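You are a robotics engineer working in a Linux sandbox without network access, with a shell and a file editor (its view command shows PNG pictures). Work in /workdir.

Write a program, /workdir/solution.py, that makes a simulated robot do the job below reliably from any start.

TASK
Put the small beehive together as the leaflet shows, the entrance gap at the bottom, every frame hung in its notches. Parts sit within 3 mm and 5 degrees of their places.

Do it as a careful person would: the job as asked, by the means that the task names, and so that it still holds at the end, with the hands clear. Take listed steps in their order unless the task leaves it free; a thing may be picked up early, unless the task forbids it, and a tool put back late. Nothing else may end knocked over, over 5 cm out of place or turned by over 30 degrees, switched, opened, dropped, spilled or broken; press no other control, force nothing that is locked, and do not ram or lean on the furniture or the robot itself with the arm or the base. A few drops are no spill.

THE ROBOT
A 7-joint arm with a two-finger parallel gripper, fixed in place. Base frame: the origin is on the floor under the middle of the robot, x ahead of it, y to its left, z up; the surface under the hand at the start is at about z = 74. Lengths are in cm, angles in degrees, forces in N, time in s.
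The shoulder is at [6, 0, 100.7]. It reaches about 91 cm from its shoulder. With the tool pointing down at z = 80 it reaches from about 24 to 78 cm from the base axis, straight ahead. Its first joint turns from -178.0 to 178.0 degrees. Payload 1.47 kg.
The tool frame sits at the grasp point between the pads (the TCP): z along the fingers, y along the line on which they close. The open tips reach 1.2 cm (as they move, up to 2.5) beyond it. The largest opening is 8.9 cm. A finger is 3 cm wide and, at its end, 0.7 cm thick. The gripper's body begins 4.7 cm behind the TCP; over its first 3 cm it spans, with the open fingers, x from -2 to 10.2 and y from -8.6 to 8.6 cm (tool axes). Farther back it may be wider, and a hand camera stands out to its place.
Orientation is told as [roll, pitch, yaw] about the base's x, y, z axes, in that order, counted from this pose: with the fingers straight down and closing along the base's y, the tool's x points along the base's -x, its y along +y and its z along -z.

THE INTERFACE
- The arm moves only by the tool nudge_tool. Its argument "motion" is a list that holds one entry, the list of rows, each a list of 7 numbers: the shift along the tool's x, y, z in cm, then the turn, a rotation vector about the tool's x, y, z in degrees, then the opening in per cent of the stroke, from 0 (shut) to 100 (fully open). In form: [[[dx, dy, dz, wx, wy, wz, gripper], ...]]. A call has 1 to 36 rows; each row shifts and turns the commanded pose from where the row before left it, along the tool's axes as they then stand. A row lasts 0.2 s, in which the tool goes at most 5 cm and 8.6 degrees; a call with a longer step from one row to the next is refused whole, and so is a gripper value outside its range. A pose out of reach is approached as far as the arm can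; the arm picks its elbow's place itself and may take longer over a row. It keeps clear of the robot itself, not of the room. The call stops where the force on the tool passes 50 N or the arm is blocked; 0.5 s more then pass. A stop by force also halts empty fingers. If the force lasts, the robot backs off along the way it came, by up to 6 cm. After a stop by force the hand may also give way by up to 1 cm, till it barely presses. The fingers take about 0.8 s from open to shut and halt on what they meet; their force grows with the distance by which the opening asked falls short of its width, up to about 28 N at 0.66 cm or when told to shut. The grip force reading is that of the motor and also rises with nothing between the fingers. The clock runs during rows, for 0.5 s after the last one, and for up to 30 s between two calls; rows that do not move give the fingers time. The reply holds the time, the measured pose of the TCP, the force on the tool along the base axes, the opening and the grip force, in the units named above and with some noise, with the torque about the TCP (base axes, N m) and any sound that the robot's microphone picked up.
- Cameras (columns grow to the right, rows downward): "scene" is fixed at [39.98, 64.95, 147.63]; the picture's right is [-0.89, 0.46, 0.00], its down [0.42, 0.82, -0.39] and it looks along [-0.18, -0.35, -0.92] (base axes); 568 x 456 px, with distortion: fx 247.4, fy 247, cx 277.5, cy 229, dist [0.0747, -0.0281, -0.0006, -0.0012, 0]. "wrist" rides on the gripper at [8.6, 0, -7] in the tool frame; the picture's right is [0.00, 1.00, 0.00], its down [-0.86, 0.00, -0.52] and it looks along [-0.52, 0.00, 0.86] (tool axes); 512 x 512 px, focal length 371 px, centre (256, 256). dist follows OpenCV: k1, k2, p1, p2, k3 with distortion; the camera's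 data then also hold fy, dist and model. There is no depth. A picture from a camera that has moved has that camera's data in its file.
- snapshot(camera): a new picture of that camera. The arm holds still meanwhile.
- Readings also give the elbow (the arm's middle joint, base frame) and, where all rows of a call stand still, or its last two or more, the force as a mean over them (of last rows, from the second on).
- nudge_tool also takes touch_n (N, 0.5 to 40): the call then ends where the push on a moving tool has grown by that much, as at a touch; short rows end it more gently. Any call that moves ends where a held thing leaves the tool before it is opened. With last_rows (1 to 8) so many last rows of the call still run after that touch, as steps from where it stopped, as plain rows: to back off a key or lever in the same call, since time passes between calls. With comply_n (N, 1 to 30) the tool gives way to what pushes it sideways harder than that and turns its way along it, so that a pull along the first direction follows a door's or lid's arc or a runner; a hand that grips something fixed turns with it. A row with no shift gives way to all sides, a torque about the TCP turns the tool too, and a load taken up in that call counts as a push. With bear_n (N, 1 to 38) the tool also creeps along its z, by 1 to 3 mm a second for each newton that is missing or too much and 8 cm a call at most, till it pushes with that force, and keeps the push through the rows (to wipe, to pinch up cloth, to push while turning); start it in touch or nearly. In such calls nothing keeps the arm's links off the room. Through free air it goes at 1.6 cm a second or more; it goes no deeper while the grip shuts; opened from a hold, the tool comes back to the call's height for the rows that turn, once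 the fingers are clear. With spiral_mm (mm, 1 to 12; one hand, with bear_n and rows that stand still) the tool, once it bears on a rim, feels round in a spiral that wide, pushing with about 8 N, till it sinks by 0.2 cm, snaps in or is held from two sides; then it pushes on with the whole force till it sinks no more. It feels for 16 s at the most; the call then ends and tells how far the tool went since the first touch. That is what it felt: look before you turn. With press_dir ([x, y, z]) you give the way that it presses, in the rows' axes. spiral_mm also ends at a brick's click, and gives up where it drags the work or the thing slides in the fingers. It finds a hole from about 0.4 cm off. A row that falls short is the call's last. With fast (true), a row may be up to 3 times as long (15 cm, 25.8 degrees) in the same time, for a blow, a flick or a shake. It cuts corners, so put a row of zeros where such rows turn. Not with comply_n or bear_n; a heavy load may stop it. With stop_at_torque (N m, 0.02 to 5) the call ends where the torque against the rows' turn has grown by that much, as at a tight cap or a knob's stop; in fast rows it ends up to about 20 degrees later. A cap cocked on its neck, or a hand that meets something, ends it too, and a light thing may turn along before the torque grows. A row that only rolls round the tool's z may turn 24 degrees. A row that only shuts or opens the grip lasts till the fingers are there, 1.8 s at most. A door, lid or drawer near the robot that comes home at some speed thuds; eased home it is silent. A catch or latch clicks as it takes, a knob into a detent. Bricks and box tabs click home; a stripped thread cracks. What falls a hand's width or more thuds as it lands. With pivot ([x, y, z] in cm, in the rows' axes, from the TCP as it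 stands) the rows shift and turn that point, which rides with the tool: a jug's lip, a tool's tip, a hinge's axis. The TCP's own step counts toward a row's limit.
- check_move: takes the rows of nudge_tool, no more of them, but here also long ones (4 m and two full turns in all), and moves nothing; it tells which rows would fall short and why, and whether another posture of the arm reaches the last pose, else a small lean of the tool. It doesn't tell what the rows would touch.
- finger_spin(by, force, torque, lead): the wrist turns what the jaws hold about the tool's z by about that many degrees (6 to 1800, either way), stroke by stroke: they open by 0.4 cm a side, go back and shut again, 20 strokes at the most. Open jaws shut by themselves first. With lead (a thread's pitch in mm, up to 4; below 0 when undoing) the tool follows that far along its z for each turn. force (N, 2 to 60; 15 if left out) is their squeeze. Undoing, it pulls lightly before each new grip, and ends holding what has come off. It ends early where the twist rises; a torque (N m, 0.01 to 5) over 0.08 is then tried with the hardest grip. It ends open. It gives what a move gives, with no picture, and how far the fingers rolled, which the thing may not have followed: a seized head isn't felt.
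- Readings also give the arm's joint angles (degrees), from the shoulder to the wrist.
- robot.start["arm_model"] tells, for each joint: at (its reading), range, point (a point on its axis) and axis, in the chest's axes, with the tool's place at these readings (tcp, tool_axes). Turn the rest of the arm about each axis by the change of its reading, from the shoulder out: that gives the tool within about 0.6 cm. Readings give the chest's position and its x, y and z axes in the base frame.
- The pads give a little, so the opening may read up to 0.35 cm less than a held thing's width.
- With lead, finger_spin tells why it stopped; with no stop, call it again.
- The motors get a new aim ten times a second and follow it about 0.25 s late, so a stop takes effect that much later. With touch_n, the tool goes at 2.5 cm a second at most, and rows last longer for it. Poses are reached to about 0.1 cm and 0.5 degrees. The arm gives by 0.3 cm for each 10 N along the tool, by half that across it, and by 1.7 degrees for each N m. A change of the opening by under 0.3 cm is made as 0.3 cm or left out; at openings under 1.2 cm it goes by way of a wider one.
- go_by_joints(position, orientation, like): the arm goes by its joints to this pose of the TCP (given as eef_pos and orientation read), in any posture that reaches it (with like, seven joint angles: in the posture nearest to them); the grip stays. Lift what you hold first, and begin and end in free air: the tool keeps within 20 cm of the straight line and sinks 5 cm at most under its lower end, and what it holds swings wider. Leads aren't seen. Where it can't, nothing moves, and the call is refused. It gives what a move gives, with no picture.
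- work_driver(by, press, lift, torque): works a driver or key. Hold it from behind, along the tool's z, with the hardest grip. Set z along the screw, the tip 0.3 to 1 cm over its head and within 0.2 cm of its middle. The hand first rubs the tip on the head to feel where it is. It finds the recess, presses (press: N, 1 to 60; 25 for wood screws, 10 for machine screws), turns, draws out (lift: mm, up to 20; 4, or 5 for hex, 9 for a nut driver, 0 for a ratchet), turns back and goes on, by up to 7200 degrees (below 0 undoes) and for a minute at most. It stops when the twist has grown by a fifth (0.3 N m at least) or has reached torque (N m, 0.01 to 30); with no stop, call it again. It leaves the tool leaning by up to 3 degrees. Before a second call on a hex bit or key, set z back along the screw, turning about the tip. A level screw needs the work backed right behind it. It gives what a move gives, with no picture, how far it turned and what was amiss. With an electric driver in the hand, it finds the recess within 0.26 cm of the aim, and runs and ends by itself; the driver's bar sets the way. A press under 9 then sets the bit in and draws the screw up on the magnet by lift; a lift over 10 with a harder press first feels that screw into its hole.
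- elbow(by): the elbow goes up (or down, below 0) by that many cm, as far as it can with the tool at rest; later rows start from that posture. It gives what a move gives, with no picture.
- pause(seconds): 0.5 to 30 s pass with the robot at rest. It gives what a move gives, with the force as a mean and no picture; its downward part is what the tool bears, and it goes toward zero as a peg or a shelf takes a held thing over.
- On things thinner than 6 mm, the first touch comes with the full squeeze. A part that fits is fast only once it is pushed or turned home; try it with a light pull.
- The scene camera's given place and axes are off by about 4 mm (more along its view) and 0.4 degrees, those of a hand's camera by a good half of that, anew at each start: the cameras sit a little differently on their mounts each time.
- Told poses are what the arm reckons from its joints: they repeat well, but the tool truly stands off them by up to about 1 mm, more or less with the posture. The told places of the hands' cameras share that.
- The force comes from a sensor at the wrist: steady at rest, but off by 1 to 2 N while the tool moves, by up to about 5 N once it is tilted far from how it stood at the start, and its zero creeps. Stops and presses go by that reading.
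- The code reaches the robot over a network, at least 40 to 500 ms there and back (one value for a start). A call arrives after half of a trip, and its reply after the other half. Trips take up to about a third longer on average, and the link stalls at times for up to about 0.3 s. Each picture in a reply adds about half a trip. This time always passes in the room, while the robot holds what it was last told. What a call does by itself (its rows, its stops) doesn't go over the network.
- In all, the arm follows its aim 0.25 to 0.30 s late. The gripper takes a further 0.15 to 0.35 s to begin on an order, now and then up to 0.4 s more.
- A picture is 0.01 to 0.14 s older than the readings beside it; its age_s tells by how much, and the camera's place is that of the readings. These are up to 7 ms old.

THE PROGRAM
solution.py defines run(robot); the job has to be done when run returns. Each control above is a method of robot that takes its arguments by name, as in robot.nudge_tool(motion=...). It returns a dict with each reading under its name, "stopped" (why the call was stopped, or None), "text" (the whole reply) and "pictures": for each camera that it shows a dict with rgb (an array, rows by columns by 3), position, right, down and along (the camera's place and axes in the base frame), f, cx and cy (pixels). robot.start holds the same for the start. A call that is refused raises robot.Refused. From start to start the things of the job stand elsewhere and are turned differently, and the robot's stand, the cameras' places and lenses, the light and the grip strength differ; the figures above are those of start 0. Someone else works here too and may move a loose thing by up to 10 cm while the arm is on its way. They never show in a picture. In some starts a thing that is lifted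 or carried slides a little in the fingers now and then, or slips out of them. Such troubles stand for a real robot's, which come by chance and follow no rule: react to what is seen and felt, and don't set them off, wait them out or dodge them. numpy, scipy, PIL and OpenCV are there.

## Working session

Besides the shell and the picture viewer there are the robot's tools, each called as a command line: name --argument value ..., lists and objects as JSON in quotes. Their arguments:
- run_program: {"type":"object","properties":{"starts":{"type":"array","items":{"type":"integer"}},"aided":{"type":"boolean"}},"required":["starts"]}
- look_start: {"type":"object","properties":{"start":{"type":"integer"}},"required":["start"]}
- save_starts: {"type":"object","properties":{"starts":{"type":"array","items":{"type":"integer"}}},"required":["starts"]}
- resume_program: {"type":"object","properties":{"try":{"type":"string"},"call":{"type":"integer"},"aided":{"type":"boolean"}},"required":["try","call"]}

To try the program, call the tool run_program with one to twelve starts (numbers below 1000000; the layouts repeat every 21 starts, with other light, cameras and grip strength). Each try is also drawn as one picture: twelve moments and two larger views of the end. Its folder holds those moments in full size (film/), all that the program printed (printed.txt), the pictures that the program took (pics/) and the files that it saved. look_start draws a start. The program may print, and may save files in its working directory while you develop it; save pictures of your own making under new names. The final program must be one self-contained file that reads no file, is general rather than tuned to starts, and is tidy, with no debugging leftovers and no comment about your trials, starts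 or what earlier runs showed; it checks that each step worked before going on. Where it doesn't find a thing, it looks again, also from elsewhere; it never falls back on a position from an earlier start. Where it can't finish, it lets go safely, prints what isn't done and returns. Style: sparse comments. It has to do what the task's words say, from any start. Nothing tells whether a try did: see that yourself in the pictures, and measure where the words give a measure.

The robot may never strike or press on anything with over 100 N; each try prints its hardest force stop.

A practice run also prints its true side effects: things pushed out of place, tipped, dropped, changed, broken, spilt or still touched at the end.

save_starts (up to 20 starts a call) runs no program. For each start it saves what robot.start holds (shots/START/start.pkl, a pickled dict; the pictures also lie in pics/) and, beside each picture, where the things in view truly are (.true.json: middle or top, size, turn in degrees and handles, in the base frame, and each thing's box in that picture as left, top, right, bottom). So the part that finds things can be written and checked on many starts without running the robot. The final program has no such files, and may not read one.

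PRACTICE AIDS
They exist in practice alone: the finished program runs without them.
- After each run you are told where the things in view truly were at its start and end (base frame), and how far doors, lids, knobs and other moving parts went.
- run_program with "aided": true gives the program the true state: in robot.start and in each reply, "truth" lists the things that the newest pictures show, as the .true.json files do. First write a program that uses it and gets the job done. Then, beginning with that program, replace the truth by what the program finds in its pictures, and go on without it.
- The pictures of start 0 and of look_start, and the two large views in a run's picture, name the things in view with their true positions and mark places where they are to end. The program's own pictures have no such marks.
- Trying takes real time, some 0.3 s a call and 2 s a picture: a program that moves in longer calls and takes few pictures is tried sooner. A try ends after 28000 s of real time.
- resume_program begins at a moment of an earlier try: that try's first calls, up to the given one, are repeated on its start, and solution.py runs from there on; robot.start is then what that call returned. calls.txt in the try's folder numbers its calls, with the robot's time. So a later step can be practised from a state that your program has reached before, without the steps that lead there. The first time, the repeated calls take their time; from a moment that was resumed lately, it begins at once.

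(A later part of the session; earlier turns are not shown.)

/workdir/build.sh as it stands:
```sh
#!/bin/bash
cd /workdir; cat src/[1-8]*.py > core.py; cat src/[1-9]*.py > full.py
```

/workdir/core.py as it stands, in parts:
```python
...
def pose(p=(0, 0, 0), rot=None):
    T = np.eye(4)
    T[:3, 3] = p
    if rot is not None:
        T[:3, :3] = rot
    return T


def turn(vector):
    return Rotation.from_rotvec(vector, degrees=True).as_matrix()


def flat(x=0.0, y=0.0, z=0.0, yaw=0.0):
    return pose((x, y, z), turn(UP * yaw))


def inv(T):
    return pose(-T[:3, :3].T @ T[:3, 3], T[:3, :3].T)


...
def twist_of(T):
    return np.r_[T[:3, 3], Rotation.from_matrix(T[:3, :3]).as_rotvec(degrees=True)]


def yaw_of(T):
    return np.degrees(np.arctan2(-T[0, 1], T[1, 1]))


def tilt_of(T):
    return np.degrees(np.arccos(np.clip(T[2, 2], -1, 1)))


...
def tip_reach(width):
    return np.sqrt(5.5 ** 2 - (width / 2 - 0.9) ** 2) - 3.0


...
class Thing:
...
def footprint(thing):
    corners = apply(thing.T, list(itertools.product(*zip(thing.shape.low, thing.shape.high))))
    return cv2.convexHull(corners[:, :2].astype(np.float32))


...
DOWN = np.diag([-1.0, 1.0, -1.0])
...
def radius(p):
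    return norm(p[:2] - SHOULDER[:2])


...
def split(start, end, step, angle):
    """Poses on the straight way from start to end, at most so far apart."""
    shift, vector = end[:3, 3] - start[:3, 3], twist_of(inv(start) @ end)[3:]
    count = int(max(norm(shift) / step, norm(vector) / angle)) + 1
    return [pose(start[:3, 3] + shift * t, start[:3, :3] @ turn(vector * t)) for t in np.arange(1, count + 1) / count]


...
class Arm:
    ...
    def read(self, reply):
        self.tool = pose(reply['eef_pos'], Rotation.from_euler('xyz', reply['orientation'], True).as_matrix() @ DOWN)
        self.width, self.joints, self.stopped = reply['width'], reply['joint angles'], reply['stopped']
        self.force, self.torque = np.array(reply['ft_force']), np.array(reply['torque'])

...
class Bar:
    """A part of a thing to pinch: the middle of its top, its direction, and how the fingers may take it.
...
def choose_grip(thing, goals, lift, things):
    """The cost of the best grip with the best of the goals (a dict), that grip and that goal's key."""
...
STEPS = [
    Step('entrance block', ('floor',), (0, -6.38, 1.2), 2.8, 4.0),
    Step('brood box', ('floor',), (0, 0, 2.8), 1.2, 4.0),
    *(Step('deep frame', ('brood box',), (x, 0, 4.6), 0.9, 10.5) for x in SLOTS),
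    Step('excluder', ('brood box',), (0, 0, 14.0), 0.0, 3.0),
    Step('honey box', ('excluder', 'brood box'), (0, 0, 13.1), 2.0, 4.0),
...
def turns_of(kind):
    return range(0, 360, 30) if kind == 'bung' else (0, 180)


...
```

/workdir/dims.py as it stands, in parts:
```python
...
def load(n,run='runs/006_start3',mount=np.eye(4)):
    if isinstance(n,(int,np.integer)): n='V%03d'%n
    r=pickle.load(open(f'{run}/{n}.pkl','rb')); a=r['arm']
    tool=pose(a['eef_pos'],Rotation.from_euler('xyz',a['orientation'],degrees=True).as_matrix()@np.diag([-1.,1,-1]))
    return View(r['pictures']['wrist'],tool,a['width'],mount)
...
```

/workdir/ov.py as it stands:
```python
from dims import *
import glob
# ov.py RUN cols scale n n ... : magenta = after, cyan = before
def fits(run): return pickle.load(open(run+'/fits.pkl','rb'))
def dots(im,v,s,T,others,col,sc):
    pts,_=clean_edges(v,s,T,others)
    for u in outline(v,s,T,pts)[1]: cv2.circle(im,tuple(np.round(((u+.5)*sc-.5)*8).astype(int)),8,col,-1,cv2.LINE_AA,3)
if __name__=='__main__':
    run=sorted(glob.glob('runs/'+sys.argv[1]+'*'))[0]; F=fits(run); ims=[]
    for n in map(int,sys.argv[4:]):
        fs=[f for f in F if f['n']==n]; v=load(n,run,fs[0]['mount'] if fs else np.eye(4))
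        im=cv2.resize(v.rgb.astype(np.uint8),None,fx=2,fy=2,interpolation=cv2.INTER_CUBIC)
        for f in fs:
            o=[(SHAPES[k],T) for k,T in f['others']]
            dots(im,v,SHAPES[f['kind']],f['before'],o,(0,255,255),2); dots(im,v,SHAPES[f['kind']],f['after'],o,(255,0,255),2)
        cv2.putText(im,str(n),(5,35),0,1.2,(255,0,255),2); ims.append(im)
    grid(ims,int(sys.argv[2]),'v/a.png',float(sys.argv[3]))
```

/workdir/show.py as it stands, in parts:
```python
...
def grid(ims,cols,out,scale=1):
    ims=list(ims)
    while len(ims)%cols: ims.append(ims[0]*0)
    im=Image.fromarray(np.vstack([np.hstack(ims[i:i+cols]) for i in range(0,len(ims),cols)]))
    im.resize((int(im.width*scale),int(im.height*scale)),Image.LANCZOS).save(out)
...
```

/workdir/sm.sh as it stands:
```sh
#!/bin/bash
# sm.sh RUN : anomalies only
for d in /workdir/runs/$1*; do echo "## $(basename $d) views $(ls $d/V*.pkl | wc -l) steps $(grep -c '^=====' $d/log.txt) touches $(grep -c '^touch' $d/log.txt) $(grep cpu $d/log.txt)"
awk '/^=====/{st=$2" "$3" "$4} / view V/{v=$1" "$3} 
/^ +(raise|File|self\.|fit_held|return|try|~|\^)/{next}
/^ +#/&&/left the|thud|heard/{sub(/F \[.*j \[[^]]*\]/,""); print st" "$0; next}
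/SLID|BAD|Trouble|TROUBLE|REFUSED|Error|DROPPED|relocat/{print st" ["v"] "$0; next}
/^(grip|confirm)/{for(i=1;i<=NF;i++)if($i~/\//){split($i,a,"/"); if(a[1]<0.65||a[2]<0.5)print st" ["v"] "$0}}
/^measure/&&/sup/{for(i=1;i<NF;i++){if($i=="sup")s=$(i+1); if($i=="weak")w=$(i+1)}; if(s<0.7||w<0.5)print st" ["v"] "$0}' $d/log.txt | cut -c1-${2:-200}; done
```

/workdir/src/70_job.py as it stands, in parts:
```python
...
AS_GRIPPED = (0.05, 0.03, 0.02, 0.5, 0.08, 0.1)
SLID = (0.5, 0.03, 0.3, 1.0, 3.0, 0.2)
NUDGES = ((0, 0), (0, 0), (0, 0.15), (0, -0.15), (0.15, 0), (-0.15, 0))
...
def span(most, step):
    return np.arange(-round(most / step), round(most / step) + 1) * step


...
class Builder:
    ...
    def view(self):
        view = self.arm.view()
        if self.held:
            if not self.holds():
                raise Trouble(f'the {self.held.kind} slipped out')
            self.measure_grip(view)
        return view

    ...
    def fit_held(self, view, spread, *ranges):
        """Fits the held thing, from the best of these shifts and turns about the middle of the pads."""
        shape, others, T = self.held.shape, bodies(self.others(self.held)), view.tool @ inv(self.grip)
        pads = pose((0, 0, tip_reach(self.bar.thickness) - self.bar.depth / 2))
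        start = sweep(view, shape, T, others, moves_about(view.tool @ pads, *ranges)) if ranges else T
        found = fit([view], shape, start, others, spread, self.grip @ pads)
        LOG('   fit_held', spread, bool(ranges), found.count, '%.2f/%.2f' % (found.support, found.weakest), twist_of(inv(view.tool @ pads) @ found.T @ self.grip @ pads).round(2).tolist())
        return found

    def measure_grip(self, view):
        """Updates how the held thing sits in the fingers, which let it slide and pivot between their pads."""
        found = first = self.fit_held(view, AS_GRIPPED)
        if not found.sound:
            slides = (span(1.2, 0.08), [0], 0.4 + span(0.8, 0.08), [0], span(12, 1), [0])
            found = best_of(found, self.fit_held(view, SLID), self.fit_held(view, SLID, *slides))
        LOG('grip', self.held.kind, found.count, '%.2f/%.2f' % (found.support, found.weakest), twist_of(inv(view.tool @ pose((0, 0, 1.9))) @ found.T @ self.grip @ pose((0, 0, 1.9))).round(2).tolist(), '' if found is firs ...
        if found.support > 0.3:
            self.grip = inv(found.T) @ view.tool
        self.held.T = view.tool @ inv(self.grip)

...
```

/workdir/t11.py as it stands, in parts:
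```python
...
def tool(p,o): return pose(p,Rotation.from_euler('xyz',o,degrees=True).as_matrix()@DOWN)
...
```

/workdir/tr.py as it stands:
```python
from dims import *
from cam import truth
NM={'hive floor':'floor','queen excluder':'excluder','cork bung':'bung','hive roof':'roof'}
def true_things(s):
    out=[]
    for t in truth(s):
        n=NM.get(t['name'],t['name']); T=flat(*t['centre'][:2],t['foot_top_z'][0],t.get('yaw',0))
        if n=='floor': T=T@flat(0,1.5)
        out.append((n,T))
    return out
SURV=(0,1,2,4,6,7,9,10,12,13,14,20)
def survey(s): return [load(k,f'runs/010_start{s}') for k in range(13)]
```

run_program --starts '[0,2,5,6]'

```text
start 0: the program ran to its end; ended at 882 s after 548 calls; force stops 0; side effects: none; picture: runs/020_start0/film.png
truly, at the start (base frame, cm): hive floor middle [51.4, 34.1, 76.0], turned -41.0 degrees; entrance block middle [43.6, 18.7, 75.4], turned -8.0 degrees; brood box middle [42.3, 56.6, 79.6], turned -38.0 degrees; deep frame middle [25.1, 48.7, 79.2], turned -48.0 degrees; deep frame middle [27.4, 46.2, 79.2], turned -48.0 degrees; deep frame middle [29.7, 43.7, 79.2], turned -48.0 degrees; deep frame middle [31.9, 41.1, 79.2], turned -48.0 degrees; deep frame middle [34.2, 38.6, 79.2], turned -48.0 degrees; queen excluder middle [10.4, 59.9, 74.5], turned 49.0 degrees; honey box middle [73.0, 23.5, 78.2], turned -48.0 degrees; shallow frame middle [55.9, 15.4, 77.4], turned -46.0 degrees; shallow frame middle [58.2, 12.9, 77.4], turned -46.0 degrees; shallow frame middle [60.6, 10.5, 77.4], turned -46.0 degrees; shallow frame middle [62.9, 8.0, 77.4], turned -46.0 degrees; shallow frame middle [65.2, 5.5, 77.4], turned -46.0 degrees; crown board middle [76.7, -7.6, 74.5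], turned 134.0 degrees
truly, at the end (base frame, cm): hive floor middle [51.4, 34.2, 76.0], turned -40.0 degrees; brood box middle [52.4, 35.3, 82.4], turned 140.0 degrees; deep frame middle [57.0, 31.5, 83.2], turned -40.0 degrees; queen excluder middle [52.4, 35.4, 88.5], turned -41.0 degrees; honey box middle [52.3, 35.3, 91.3], turned -41.0 degrees; shallow frame middle [55.7, 15.5, 77.4], turned -46.0 degrees; shallow frame middle [50.0, 37.3, 92.5], turned -41.0 degrees; shallow frame middle [47.8, 39.2, 92.5], turned -41.0 degrees; shallow frame middle [52.3, 35.4, 92.5], turned -41.0 degrees; shallow frame middle [64.6, 5.3, 77.4], turned -46.0 degrees; crown board middle [76.7, -7.6, 74.5], turned 134.0 degrees; cork bung middle [18.6, 51.1, 75.0], turned -65.0 degrees; hive roof middle [90.8, 7.0, 77.0], turned -35.0 degrees; frame holder middle [60.4, 10.6, 75.1], turned -46.0 degrees
Traceback (most recent call last):
  File "solution.py", line 1329, in run
    try: _run(_Rec(robot))
         ~~~~^^^^^^^^^^^^^
  File "solution.py", line 1304, in run
    LOG('=====',st.kind,st.seat); b.do(st)
                                  ~~~~^^^^
  File "solution.py", line 1293, in do
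    raise Trouble(f'the {step.kind} could not be put in its place')
<run_path>.Trouble: the shallow frame could not be put in its place

start 2: the program ran to its end; ended at 1069 s after 606 calls; force stops 0; side effects: none; picture: runs/020_start2/film.png
truly, at the start (base frame, cm): hive floor middle [53.7, -12.5, 76.0], turned -7.0 degrees; entrance block middle [32.5, -11.1, 75.4], turned -120.0 degrees; brood box middle [55.5, 10.9, 79.6], turned -101.0 degrees; deep frame middle [31.1, 15.0, 79.2], turned -77.0 degrees; deep frame middle [31.9, 11.7, 79.2], turned -77.0 degrees; deep frame middle [32.7, 8.4, 79.2], turned -77.0 degrees; deep frame middle [33.5, 5.1, 79.2], turned -77.0 degrees; deep frame middle [34.3, 1.8, 79.2], turned -77.0 degrees; queen excluder middle [34.4, 35.8, 74.5], turned -170.0 degrees; honey box middle [59.0, -35.2, 78.2], turned -88.0 degrees; shallow frame middle [33.9, -30.6, 77.4], turned -95.0 degrees; shallow frame middle [33.7, -34.0, 77.4], turned -95.0 degrees; shallow frame middle [33.4, -37.4, 77.4], turned -95.0 degrees; shallow frame middle [33.1, -40.8, 77.4], turned -95.0 degrees; shallow frame middle [32.9, -44.2, 77.4], turned -95.0 degrees; crown board middle [35.1, -59.5, 74.5], turned -107.0 degrees
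truly, at the end (base frame, cm): hive floor middle [53.7, -12.6, 76.0], turned -7.0 degrees; brood box middle [53.9, -11.1, 82.4], turned 173.0 degrees; honey box middle [53.9, -11.1, 91.3], turned -7.0 degrees; hive roof middle [53.9, -11.1, 97.7], turned 173.0 degrees; leaflet middle [79.1, -16.3, 87.3], turned -91.0 degrees

start 5: the program ran to its end; ended at 1167 s after 600 calls; force stops 0; side effects: none; picture: runs/020_start5/film.png
truly, at the start (base frame, cm): hive floor middle [56.6, -16.4, 76.0], turned -88.0 degrees; entrance block middle [39.7, -21.9, 75.4], turned 101.0 degrees; brood box middle [64.8, 7.5, 79.6], turned -87.0 degrees; deep frame middle [37.0, 12.9, 79.2], turned -69.0 degrees; deep frame middle [38.2, 9.7, 79.2], turned -69.0 degrees; deep frame middle [39.4, 6.5, 79.2], turned -69.0 degrees; deep frame middle [40.7, 3.4, 79.2], turned -69.0 degrees; deep frame middle [41.9, 0.2, 79.2], turned -69.0 degrees; queen excluder middle [37.7, 30.2, 74.5], turned 80.0 degrees; honey box middle [62.3, -41.8, 78.2], turned 82.0 degrees; shallow frame middle [40.0, -33.2, 77.4], turned -92.0 degrees; shallow frame middle [39.9, -36.6, 77.4], turned -92.0 degrees; shallow frame middle [39.8, -40.0, 77.4], turned -92.0 degrees; shallow frame middle [39.7, -43.4, 77.4], turned -92.0 degrees; shallow frame middle [39.6, -46.8, 77.4], turned -92.0 degrees; crown board middle [40.3, -64.1, 74.5], turned 80.0 degrees
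truly, at the end (base frame, cm): hive floor middle [56.7, -16.4, 76.0], turned -88.0 degrees; brood box middle [58.2, -16.4, 82.4], turned 92.0 degrees; honey box middle [58.2, -16.3, 91.3], turned 92.0 degrees; hive roof middle [58.3, -16.3, 97.7], turned -88.0 degrees; leaflet middle [84.4, -25.5, 87.3], turned -90.0 degrees

start 6: the program ran to its end; ended at 876 s after 584 calls; force stops 0; side effects: none; picture: runs/020_start6/film.png
truly, at the start (base frame, cm): hive floor middle [49.3, 32.1, 76.0], turned -48.0 degrees; entrance block middle [36.2, 20.6, 75.4], turned -21.0 degrees; brood box middle [34.9, 53.1, 79.6], turned -47.0 degrees; deep frame middle [17.9, 40.9, 79.2], turned -33.0 degrees; deep frame middle [20.8, 39.1, 79.2], turned -33.0 degrees; deep frame middle [23.6, 37.2, 79.2], turned -33.0 degrees; deep frame middle [26.5, 35.4, 79.2], turned -33.0 degrees; deep frame middle [29.3, 33.5, 79.2], turned -33.0 degrees; queen excluder middle [8.3, 53.2, 74.5], turned -48.0 degrees; honey box middle [74.5, 22.8, 78.2], turned -32.0 degrees; shallow frame middle [55.0, 14.3, 77.4], turned -74.0 degrees; shallow frame middle [55.9, 11.0, 77.4], turned -74.0 degrees; shallow frame middle [56.9, 7.7, 77.4], turned -74.0 degrees; shallow frame middle [57.8, 4.5, 77.4], turned -74.0 degrees; shallow frame middle [58.8, 1.2, 77.4], turned -74.0 degrees; crown board middle [74.2, -11.9, 74.5], turned -130.0 degrees
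truly, at the end (base frame, cm): hive floor middle [49.4, 32.2, 76.0], turned -48.0 degrees; brood box middle [50.5, 33.3, 82.4], turned 132.0 degrees; honey box middle [50.5, 33.3, 91.3], turned -48.0 degrees; hive roof middle [50.4, 33.3, 97.7], turned -48.0 degrees; leaflet middle [76.3, 52.2, 87.3], turned -45.0 degrees
```

```bash
cd /workdir; ./sm.sh 020 190; grep -h -E '^(tap|check)' runs/020_start2/log.txt | tr '\n' ';'
```

```text
## 020_start0 views 98 steps 13 touches 12 cpu 47
brood box (0, [#101 V022] TROUBLE the fingers missed the brood box
brood box (0, [#112 V023] measure brood box sup 0.11 weak 0.09 n 469 col 0.16 [0.01, 0.06, -0.0, -0.0, -0.01, -0.32] [42.32, 56.5, 73.97]
brood box (0, [#124 V026] relocated brood box [42.36 62.29 73.99]
brood box (0, [#143 V030] measure floor sup 0.65 weak 0.88 n 118 col 0.80 [-0.01, 0.03, -0.02, 0.0, -0.02, 0.36] [52.38, 35.28, 73.96]
deep frame (-3, [#197 V040] grip deep frame 95 0.85/0.83 [0.03, 0.0, 0.56, -0.15, 0.22, -0.07] SLID
deep frame (6, [#286 V056] grip deep frame 66 0.67/0.64 [0.16, -0.01, 0.01, -0.15, -0.52, -0.07] SLID
shallow frame (-6, [#374 V073] grip shallow frame 96 0.91/0.82 [0.01, 0.01, 0.45, 0.08, -1.02, 0.0] SLID
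shallow frame (0, [#438 V085] grip shallow frame 45 1.00/1.00 [-0.06, -0.0, -0.18, -0.04, 0.48, 0.0] SLID
shallow frame (3, [#458 V088] grip shallow frame 62 0.87/0.84 [0.99, -0.01, 0.05, -0.03, -2.91, -0.17] SLID
shallow frame (3, [#458 V088] TROUBLE the shallow frame caught on its way down
shallow frame (3, [#479 V090] confirm shallow frame 97 0.60/0.45 [-0.31, -0.0, 0.0, 0.0, -0.04, -0.21]
shallow frame (3, [#484 V091] grip shallow frame 72 0.84/0.84 [1.17, 0.01, -0.03, 0.24, -2.24, -0.08] SLID
shallow frame (3, [#484 V091] TROUBLE the shallow frame caught on its way down
shallow frame (3, [#507 V093] confirm shallow frame 96 0.48/0.19 [0.05, 0.04, 0.0, 0.0, -0.0, -0.23]
shallow frame (3, [#507 V093] TROUBLE the shallow frame is not in the fingers as planned
shallow frame (3, [#521 V095] confirm shallow frame 94 0.61/0.44 [-0.26, -0.06, 0.0, 0.0, -0.0, 0.19]
shallow frame (3, [#526 V096] grip shallow frame 72 0.77/0.72 [1.21, 0.04, -0.05, 0.4, -2.14, 0.05] SLID
shallow frame (3, [#526 V096] TROUBLE the shallow frame caught on its way down
shallow frame (3, [#541 V097] measure shallow frame sup 0.69 weak 0.66 n 100 col 0.84 [-0.01, 0.32, -0.39, 0.6, 0.03, 0.73] [65.62, 6.14, 76.1]
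shallow frame (3, [#541 V097] TROUBLE the fingers missed the shallow frame
shallow frame (3, [#541 V097] <run_path>.Trouble: the shallow frame could not be put in its place
## 020_start2 views 115 steps 17 touches 17 cpu 49
brood box (0, [#112 V024] grip brood box 168 0.92/0.86 [0.01, 0.01, 0.53, 0.89, -0.33, 0.01] SLID
honey box (0, [#315 V061] confirm honey box 150 0.74/0.48 [-0.01, -0.06, -0.01, 0.02, -0.0, 0.06]
shallow frame (-6, [#350 V068] grip shallow frame 85 0.96/0.95 [0.04, -0.03, 0.31, -0.34, 0.26, -0.11] SLID
shallow frame (-3, [#382 V074] grip shallow frame 86 0.97/0.96 [0.03, -0.01, 0.11, -0.16, 1.19, -0.12] SLID
crown board (0, [#502 V094] grip crown board 157 0.82/0.75 [-0.01, 0.01, 0.63, -1.81, 1.08, 0.09] SLID
crown board (0, [#512 V096] grip crown board 151 0.85/0.80 [0.05, -0.02, -0.37, 0.12, -0.58, -0.03] SLID
bung (0, 0, [#522 V098] TROUBLE the fingers missed the bung
bung (0, 0, [#536 V099] measure bung sup 0.02 weak 0.02 n 128 col 0.00 [0.0, 0.03, 0.0, -0.0, -0.0, 0.0] [39.7, 22.36, 73.97]
bung (0, 0, [#548 V102] relocated bung [42.48 15.75 74.  ]
## 020_start5 views 116 steps 17 touches 17 cpu 47
deep frame (0, [#199 V040] grip deep frame 85 0.84/0.82 [0.0, 0.02, 0.31, 0.16, 0.06, 0.08] SLID
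honey box (0, [#312 V061] confirm honey box 140 0.74/0.48 [-0.05, -0.02, -0.01, 0.15, -0.03, 0.05]
shallow frame (-6, [#346 V068] grip shallow frame 86 0.91/0.87 [-0.0, -0.01, 0.24, 0.1, 0.61, 0.07] SLID
roof (0, 0,    #553 nudge 19 1079.6 [62.76, -46.34, 109.11] [0.1, 45.1, 100.9]  ['heard: thud', 'stopped in row 10: the held thing left the tool; the commanded pose is now the measured one']
roof (0, 0, [#551 V105] TROUBLE the way was cut short (stopped in row 10: the held thing left the tool; the commanded pose is now the measured one)
roof (0, 0, [#551 V105] DROPPED roof [ 62.8 -46.4 109.1]
roof (0, 0, [#559 V106] measure roof sup 0.04 weak 0.02 n 252 col 0.57 [-0.04, 0.14, -0.01, -0.0, -0.0, -4.81] [62.89, -48.14, 73.99]
roof (0, 0, [#571 V109] relocated roof [ 60.36 -53.47  74.01]
roof (0, 0, [#586 V112] grip roof 92 0.96/0.96 [0.03, 0.04, -0.01, 0.03, -0.27, -0.01] SLID
## 020_start6 views 112 steps 17 touches 18 cpu 48
deep frame (-6, [#145 V030] grip deep frame 92 0.90/0.80 [-0.01, 0.0, 0.06, 0.03, 0.16, 0.02] SLID
deep frame (-3, [#174 V035] grip deep frame 80 0.87/0.79 [0.0, -0.0, 0.06, -0.04, 0.06, 0.03] SLID
deep frame (-3, [#182 V037] grip deep frame 56 1.00/1.00 [0.06, 0.04, -0.16, 0.52, 0.6, -0.02] SLID
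shallow frame (-6, [#358 V070] grip shallow frame 81 0.91/0.78 [-0.02, 0.01, -0.1, 0.18, 0.04, -0.05] SLID
check entrance block [0.0, -0.09, 0.0, -0.0, 0.0, 0.02] ok;check brood box [0.04, 0.03, 0.04, 0.07, -0.06, 0.01] ok;tap -0.03 ;tap -0.01 ;tap -0.03 ;tap -0.03 ;tap -0.03 ;check excluder [0.04, -0.02, 0.02, -0.0, -0.03, 0.08] ok;check honey box [0.01, 0.04, -0.02, 0.04, 0.02, 0.24] ok;tap -0.03 ;tap -0.05 ;tap -0.03 ;tap -0.03 ;tap -0.02 ;check crown board [-0.05, -0.05, -0.0, -0.02, 0.04, 0.19] ok;check bung [-0.04, 0.01, -0.02, 0.0, 0.0, -0.0] ok;check roof [0.03, -0.03, 0.0, 0.06, -0.0, -0.18] ok;
```

```bash
cd /workdir; python ov.py 020_start0 3 0.5 86 87 88 89 90 91; awk '/shallow frame \(3/{p=1} p' runs/020_start0/log.txt | head -42 | sed -E 's/ j \[.*\] (\[|$)/ \1/' | cut -c1-210
```

```text
===== shallow frame (3, 0, 15.7)
plan shallow frame 0.5 1.35 [0.0, 0.0, 6.8, 0.0, 0.0, 90.0]
   #444 nudge 9 713.2 [65.32, 5.67, 102.75] [-0.2, 0.0, -136.1] F [-0.1, 0.4, -0.5] [-0.06, -0.02, 0.02] w 2.08 0.1 
   #445 nudge 3 714.6 [65.27, 5.59, 92.5] [-0.1, -0.1, -136.2] F [0.1, 0.0, -0.3] [0.0, 0.01, 0.01] w 2.08 0.0 
   #446 pause  715.7 [65.27, 5.59, 92.5] [-0.1, -0.1, -136.2] F [-0.2, 0.3, -0.3] [-0.05, -0.04, 0.01] w 2.08 0.1 ['mean force: [0.1, 0.1, -0.24]']
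   #447 view V086
measure shallow frame sup 1.00 weak 1.00 n 100 col 1.00 [-0.07, -0.0, 0.01, -0.0, 0.0, -0.13] [65.3, 5.49, 74.62]
   #448 nudge 3 719.8 [65.3, 5.5, 84.36] [-0.1, -0.1, -136.3] F [0.0, 0.2, -0.1] [-0.03, -0.02, 0.01] w 2.08 0.0 
   #449 nudge 2 720.9 [65.29, 5.51, 83.47] [-0.1, -0.1, -136.3] F [-0.1, 0.1, -0.5] [-0.02, -0.02, 0.01] w 2.08 0.1 
   settle [0.7] [0.01, -0.02, -0.05] [-0.1, 0.1, 0.3]
   #450 nudge 11 723.8 [65.29, 5.5, 81.47] [-0.1, -0.1, -136.2] F [0.1, 0.1, -0.4] [-0.02, 0.01, 0.01] w 2.08 0.0 
   down 0.0 None
   #451 nudge 1 725.0 [65.28, 5.49, 81.48] [-0.1, -0.1, -136.7] F [0.0, 0.0, -0.2] [-0.02, -0.02, 0.01] w 1.61 27.5 ['mean force: [0.0, 0.19, -0.16]']
   #452 pause  726.2 [65.28, 5.49, 81.48] [-0.1, -0.1, -136.7] F [-0.1, 0.2, 0.0] [-0.05, -0.03, 0.01] w 1.61 27.6 ['mean force: [-0.03, 0.12, -0.09]']
   #453 view V087
   fit_held (0.15, 0.1, 0.03, 0.3, 0.1, 0.5) True 97 0.85/0.73 [-0.1, 0.01, 0.0, -0.0, 0.0, -0.04]
confirm shallow frame 97 0.85/0.73 [-0.1, 0.01, 0.0, -0.0, 0.0, -0.04]
   #454 nudge 8 728.7 [65.32, 5.49, 88.42] [-0.1, -0.1, -136.7] F [0.2, 0.4, -0.6] [-0.06, 0.03, 0.0] w 1.61 28.0 
   #455 nudge 12 732.1 [54.67, 33.56, 109.04] [-0.1, -0.1, -130.5] F [0.0, 0.1, -0.5] [-0.02, 0.0, 0.01] w 1.61 27.8 
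   #456 nudge 1 733.8 [54.82, 33.5, 106.14] [-0.1, -0.2, -130.5] F [-0.1, 0.0, -0.5] [-0.02, -0.02, 0.0] w 1.61 28.0 
   #457 pause  735.0 [54.8, 33.53, 106.15] [-0.1, -0.2, -130.5] F [0.0, 0.3, -0.5] [-0.05, -0.01, 0.0] w 1.61 28.0 ['mean force: [0.01, 0.14, -0.51]']
   #458 view V088
   fit_held (0.05, 0.03, 0.02, 0.5, 0.08, 0.1) False 95 0.70/0.60 [0.07, -0.0, 0.0, -0.01, 0.01, -0.02]
   fit_held (0.5, 0.03, 0.3, 1.0, 3.0, 0.2) False 80 0.70/0.50 [0.09, -0.01, 0.16, -0.18, -0.24, -0.05]
   fit_held (0.5, 0.03, 0.3, 1.0, 3.0, 0.2) True 62 0.87/0.84 [0.99, -0.01, 0.05, -0.03, -2.91, -0.17]
grip shallow frame 62 0.87/0.84 [0.99, -0.01, 0.05, -0.03, -2.91, -0.17] SLID
measure honey box sup 0.97 weak 0.94 n 327 col 0.91 [0.01, -0.02, -0.04, -0.04, 0.01, -0.02] [52.43, 35.41, 87.06]
   #459 nudge 2 737.5 [54.1, 32.68, 103.49] [0.0, 2.6, -130.5] F [0.0, 0.3, -0.4] [-0.06, -0.01, 0.01] w 1.61 28.2 
   #460 nudge 11 739.3 [54.17, 32.74, 101.9] [-0.1, 2.7, -130.5] F [0.4, 0.5, -0.8] [-0.09, 0.06, 0.0] w 1.61 28.1 ["stopped in row 6: the force on the tool changed by as much as was asked; the commanded pose n
TROUBLE the shallow frame caught on its way down
   #461 pause  740.4 [54.14, 32.74, 101.96] [0.0, 2.7, -130.5] F [0.0, 0.4, -0.6] [-0.07, -0.02, 0.0] w 1.61 27.2 ['mean force: [0.11, 0.32, -0.5]']
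   #462 nudge 4 741.9 [54.09, 32.81, 104.91] [0.0, 2.6, -130.5] F [0.1, 0.3, -0.7] [-0.05, 0.0, 0.0] w 1.61 27.9 
   #463 nudge 8 744.3 [65.32, 5.59, 107.9] [-0.1, -0.2, -136.5] F [-0.1, 0.5, -0.5] [-0.08, -0.02, 0.0] w 1.61 28.1 
   #464 nudge 4 746.0 [65.34, 5.56, 90.14] [-0.1, -0.1, -136.6] F [0.0, 0.2, -0.7] [-0.04, -0.01, 0.0] w 1.61 27.8 
   #465 nudge 14 749.4 [65.33, 5.52, 83.43] [-0.1, -0.1, -136.7] F [0.1, 0.4, -0.7] [-0.07, -0.01, 0.01] w 1.61 27.5 
   #466 nudge 16 753.2 [65.47, 5.6, 81.83] [-0.1, 0.1, -136.7] F [0.2, 0.3, 0.7] [0.04, -0.07, 0.01] w 1.61 27.8 ["stopped in row 16: the force on the tool changed by as much as was asked; the commanded pose no
   #467 nudge 1 754.5 [65.31, 5.57, 81.81] [-0.1, 0.1, -136.7] F [0.1, 0.2, -0.3] [-0.03, 0.01, 0.01] w 2.29 0.0 ['mean force: [0.13, 0.29, 0.07]']
   #468 nudge 4 756.0 [65.34, 5.55, 83.77] [0.0, 0.1, -136.7] F [0.1, 0.4, -0.1] [-0.08, 0.01, 0.0] w 2.29 0.0 
   #469 nudge 5 757.6 [65.4, 5.6, 87.8] [0.0, 0.1, -136.7] F [-0.1, 0.4, -0.3] [-0.08, -0.03, 0.0] w 2.29 0.2 
plan shallow frame 0.5 1.35 [0.0, 0.0, 6.8, 0.0, 0.0, 90.0]
   #470 nudge 3 759.1 [66.26, 6.28, 92.77] [0.0, -2.8, -136.2] F [0.0, 0.1, -0.4] [-0.02, 0.0, 0.0] w 1.95 0.1 
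   #471 nudge 1 760.0 [66.24, 6.29, 92.74] [-0.1, -2.8, -136.2] F [0.3, 0.2, -0.3] [-0.03, 0.03, 0.0] w 1.95 0.0 ['mean force: [0.17, 0.12, -0.37]']
```

View /workdir/v/a.png

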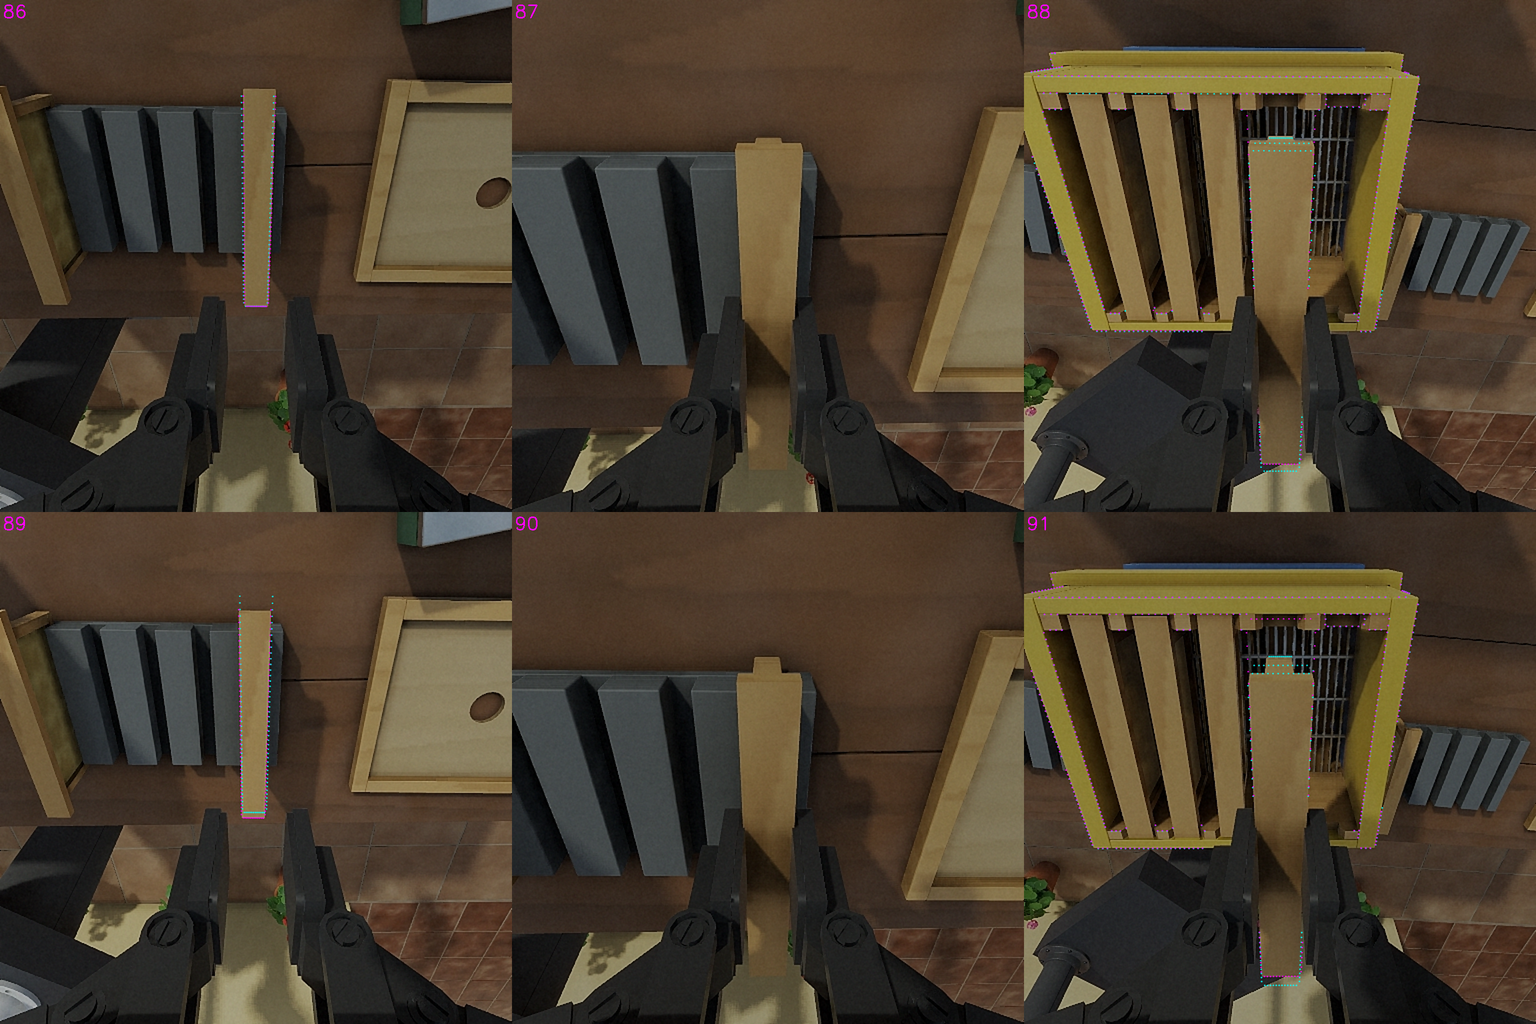

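```bash
cd /workdir; python - <<'E'
def sub(path,a,b,cnt=1):
    s=open(path).read(); assert a in s,(path,a); open(path,'w').write(s.replace(a,b,cnt))
J='src/70_job.py'
sub(J,"""        pads = pose((0, 0, tip_reach(self.bar.thickness) - self.bar.depth / 2))
        start""","""        lean = np.degrees(np.arctan2(-view.tool[2, 0], -view.tool[2, 2]))
        pads = pose((0, 0, tip_reach(self.bar.thickness) - self.bar.depth / 2), turn([0, lean, 0]))
        start""")
sub(J,"slides = (span(1.2, 0.08), [0], 0.4 + span(0.8, 0.08), [0], span(12, 1), [0])","slides = (span(0.12, 0.04), [0], 0.45 + span(0.7, 0.05), [0], span(8, 0.4), [0])")
sub(J,"SLID = (0.5, 0.03, 0.3, 1.0, 3.0, 0.2)","SLID = (0.08, 0.03, 0.3, 1.0, 2.0, 0.2)")
E
./build.sh; cat > t16.py <<'E'
# replays measure_grip on recorded views, chaining from the recorded pose before the first view of each hold
from dims import *
import ov,sys,glob,core
core.VERB=False
for run in sorted(sum((glob.glob('runs/'+a+'*') for a in sys.argv[1:]),[])):
    F=[f for f in ov.fits(run) if f['what']=='measure_grip']; last=None; print(run)
    b=Builder.__new__(Builder)
    for f in F:
        v=load(f['n'],run,f['mount']); th=Thing(f['kind'],f['before']); b.things=[Thing(k,T) for k,T in f['others']]+[th]; b.held=th
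        b.bar=Bar((0,0,0),0,f['bar'][0],f['bar'][1],0)
        if last is None or f['n']!=last+1: b.grip=inv(f['before'])@v.tool
        last=f['n']; g0=b.grip; out=[]
        core.LOG=lambda *a: out.append(' '.join(map(str,a)))
        b.measure_grip(v)
        P=pose((0,0,1.9)); old=twist_of(inv(v.tool@P)@f['after']@inv(f['before'])@v.tool@P).round(2)
        if 'SLID' in out[-1] or abs(old[2])>.08 or len(out)>2 and float(out[-1].split('/')[0].split()[-1])<.66: print('  ',f['n'],out[0].split()[-7],out[-1][5:],'| old',old[[0,2,4]])
E
time python t16.py 020; cat t9.py
```

```text
runs/020_start0
   40 0.51/0.38 deep frame 95 0.85/0.83 [0.03, 0.0, 0.56, -0.16, 0.22, -0.07] SLID | old [0.03 0.56 0.22]
   56 0.59/0.45 deep frame 70 0.59/0.45 [0.01, -0.01, 0.0, -0.03, 0.01, -0.03]  | old [ 0.16  0.01 -0.52]
   73 0.62/0.60 shallow frame 78 0.92/0.79 [0.01, 0.01, 0.35, 0.12, -0.09, 0.04] SLID | old [ 0.01  0.45 -1.02]
   85 0.63/0.11 shallow frame 44 1.00/1.00 [-0.09, -0.0, -0.26, -0.05, -0.64, 0.01] SLID | old [-0.06 -0.18  0.48]
   88 0.70/0.60 shallow frame 80 0.84/0.83 [0.08, -0.02, 0.22, -0.13, 0.24, -0.02] SLID | old [ 0.99  0.05 -2.91]
   91 0.65/0.51 shallow frame 100 0.74/0.70 [-0.11, -0.02, 0.43, -0.07, 0.15, 0.03] SLID | old [ 1.17 -0.03 -2.24]
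   96 0.58/0.52 shallow frame 113 0.83/0.76 [-0.15, 0.04, 0.21, 0.62, 2.41, -0.14] SLID | old [ 1.21 -0.05 -2.14]
runs/020_start2
   24 0.48/0.34 brood box 168 0.91/0.83 [0.01, 0.01, 0.51, 0.91, -0.3, 0.01] SLID | old [ 0.01  0.53 -0.33]
   68 0.68/0.33 shallow frame 86 0.94/0.94 [0.02, -0.03, 0.36, -0.31, -0.09, -0.08] SLID | old [0.04 0.31 0.26]
   74 0.77/0.45 shallow frame 86 0.91/0.87 [-0.01, -0.01, 0.2, -0.12, 0.55, -0.06] SLID | old [0.03 0.11 1.19]
   94 0.50/0.31 crown board 157 0.82/0.75 [-0.01, 0.01, 0.63, -1.8, 1.08, 0.09] SLID | old [-0.01  0.63  1.08]
   96 0.68/0.47 crown board 151 0.85/0.80 [0.05, -0.02, -0.37, 0.11, -0.6, -0.03] SLID | old [ 0.05 -0.37 -0.58]
runs/020_start5
   40 0.57/0.33 deep frame 85 0.84/0.82 [0.0, 0.02, 0.32, 0.15, 0.05, 0.08] SLID | old [0.   0.31 0.06]
   68 0.70/0.47 shallow frame 86 0.91/0.87 [-0.01, -0.01, 0.26, 0.11, 0.5, 0.07] SLID | old [-0.    0.24  0.61]
   112 0.90/0.35 roof 92 0.96/0.96 [0.02, 0.04, -0.01, 0.03, -0.3, -0.0] SLID | old [ 0.03 -0.01 -0.27]
runs/020_start6
   30 0.71/0.35 deep frame 92 0.90/0.80 [-0.01, 0.0, 0.06, 0.03, 0.17, 0.02] SLID | old [-0.01  0.06  0.16]
   35 0.59/0.32 deep frame 80 0.87/0.79 [0.0, -0.0, 0.06, -0.04, 0.06, 0.03] SLID | old [0.   0.06 0.06]
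   37 0.68/0.62 deep frame 56 1.00/1.00 [0.05, 0.04, -0.14, 0.51, 0.46, -0.01] SLID | old [ 0.06 -0.16  0.6 ]
   70 0.72/0.26 shallow frame 81 0.91/0.77 [-0.02, 0.01, -0.1, 0.18, -0.0, -0.05] SLID | old [-0.02 -0.1   0.04]
from tr import *
import time
SL=(-6,-3,0,3,6)
ST=[('entrance block',(0,-6.38,1.2),5),('brood box',(0,0,2.8),4)]+[('deep frame',(x,0,4.57),10.5) for x in SL]+[('excluder',(0,0,14),3),('honey box',(0,0,13.1),4)]+[('shallow frame',(x,0,15.67),7) for x in SL]+[('crown board',(0,0,21.6),3),('bung',(0,0,21.6),3),('roof',(0,0,20.7),4)]
for s in range(21):
    th=[Thing(k,T) for k,T in pickle.load(open(f'lay/{s}.pkl','rb'))]
    th+=[Thing('rack',flat(*t.T[:2,3],74,yaw_of(t.T))) for t in th if 'frame' in t.kind and t.T[2,3]>74.3]
    H=[t for t in th if t.kind=='floor'][0].T; out=[]; t0=time.time()
    for kind,off,lift in ST:
        G=H@pose(off); goals={a:G@flat(yaw=a) for a in turns_of(kind)}
        t=[t for t in th if t.kind==kind and not t.placed][0]
        c,r,_=choose_grip(t,goals,lift,th)
        out.append('%.0f'%c if r else '%s!r%.0f'%(kind[:4],radius(t.T[:3,3])))
        t.T=G; t.placed=True
    print(s,'r%.0f'%radius(H[:3,3]),'%.0fs'%(time.time()-t0),' '.join(out))
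real	0m12.868s
user	0m12.723s
sys	0m0.344s
```

```bash
cd /workdir; cat > t9.py <<'E'
from tr import *
import time
for s in range(21):
    th=[Thing(k,T) for k,T in pickle.load(open(f'lay/{s}.pkl','rb'))]
    th+=[Thing('rack',flat(*t.T[:2,3],74,yaw_of(t.T))) for t in th if 'frame' in t.kind and t.T[2,3]>74.3]
    H=[t for t in th if t.kind=='floor'][0].T; out=[]; t0=time.time()
    for st in STEPS:
        kind=st.kind; G=H@pose(st.seat); goals={a:G@flat(yaw=a) for a in turns_of(kind)}
        c,r,_,t=min(((*choose_grip(t,goals,st.lift,th),t) for t in th if t.kind==kind and not t.placed),key=lambda o:o[0])
        lean=round(tilt_of(r.held@pose(rot=DOWN))) if r else 0
        out.append('%.0f%s%s'%(c,'L%d'%lean if lean else '','S' if r.bar.cost>5 else '') if r else '%s!r%.0f'%(kind[:4],radius(t.T[:3,3])))
        t.T=G; t.placed=True
    print(s,'r%.0f'%radius(H[:3,3]),'roof r%.0f'%radius([T for k,T in pickle.load(open(f'lay/{s}.pkl','rb')) if k=='roof'][0][:3,3]),'%.0fs'%(time.time()-t0),' '.join(out))
E
python t9.py; cat > t17.py <<'E'
from tr import *
ims=[]
for s in range(21):
    im=np.full((340,230,3),255,np.uint8); P=lambda p:np.round(np.c_[(p[:,0]+5)*2,170-p[:,1]*2]).astype(int)
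    col={'floor':(0,160,0),'brood box':(0,0,255),'honey box':(230,200,0),'roof':(0,200,200),'leaflet':(150,150,150),'bung':(255,0,255),'entrance block':(255,0,0),'excluder':(0,0,0),'crown board':(200,130,60)}
    for k,T in pickle.load(open(f'lay/{s}.pkl','rb')): cv2.polylines(im,[P(footprint(Thing(k,T))[:,0])],True,col.get(k,(160,100,0)),1,cv2.LINE_AA)
    cv2.circle(im,(22,170),130,(255,200,200),1); cv2.putText(im,str(s),(3,20),0,.7,(0,0,0),2); im[:,-1]=0; im[-1]=0; ims.append(im)
grid(ims,7,'v/a.png')
E
python t17.py
```

```text
0 r58 roof r85 1s 1 1 3 2 2 2 1 1 2 3 2 2 0 4L10 1 2 10L45
1 r61 roof r84 2s 2 1 3 2 0 2 1 1 1 2 1 2 3 1 1 2 7L45
2 r49 roof r80 2s 2 0 3 3 1 3 1 0 0 3 3 3 3 1 0 0 5L30
3 r44 roof r80 1s 1 1 3 2 2 2 1 1 1 3 2 0 2 1 1 0 6L30
4 r58 roof r83 1s 1 1 3 2 0 2 1 1 1 3 2L10 2 2 1 1 2L15 11L30
5 r55 roof r85 1s 1 1 2 2 2 2 1 1 1 3 2 2 2 1 1 0 9L45
6 r55 roof r87 1s 1 1 2 0 2 2 1 1 1 3 2 2 0 6 1 1 12L45
7 r56 roof r86 1s 1 1 3 2 0 2 1 1 1 3 2 0 2 2L10 1 bung!r68 14L45
8 r55 roof r82 2s 1 0 3 2 2 2 1 1 1 3 2 3 3 1 0 0 7L45
9 r53 roof r84 2s 1 1 3 2 2 2 1 1 1 3 2 2 0 18L20S 1 0 8L45
10 r44 roof r85 3s 4 1 3 2 3 3 8 0 0 3 3 1 3 2 0 0 10L45
11 r48 roof r86 1s 1 1 3 2 0 2 1 1 1 3 2 2 2 1 1 0 13L45
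12 r56 roof r79 1s 1 3 3 2 0 2 1 1 1 3 2 2 2 1 1 0 5L30
13 r56 roof r88 3s 1 1 3 2 0 2 1 1 1 3 2 1 7L10 9L10 1 0 11L45
14 r39 roof r81 2s 7L15 1 3 2 0 2 1 1 1 3 2 2 3 6L10 1 0 6L30
15 r42 roof r78 3s 4L15 0 3 2 1 3 1 1 0 3 3 1 6 9L10 0 0 4L30
16 r52 roof r82 2s 2 1 4 4 4 4 3L10 0 0 3 3 1 3 1 0 0 9L30
17 r59 roof r82 2s 1 1 2 2 0 3 1 1 2 3 2 2L10 3 1 1 4L30 8L30
18 r60 roof r85 2s 4L15 1 3 2 2 2 1 1 1 3 2 2 3 1 1 0 13L45
19 r54 roof r82 1s 1 1 3 2 2 2 1 1 1 2 2 2 0 7L10 1 0 8L30
20 r58 roof r87 2s 0 1 3 2 2 2 1 1 1 3 3 1 3 1 6 0 12L45
```

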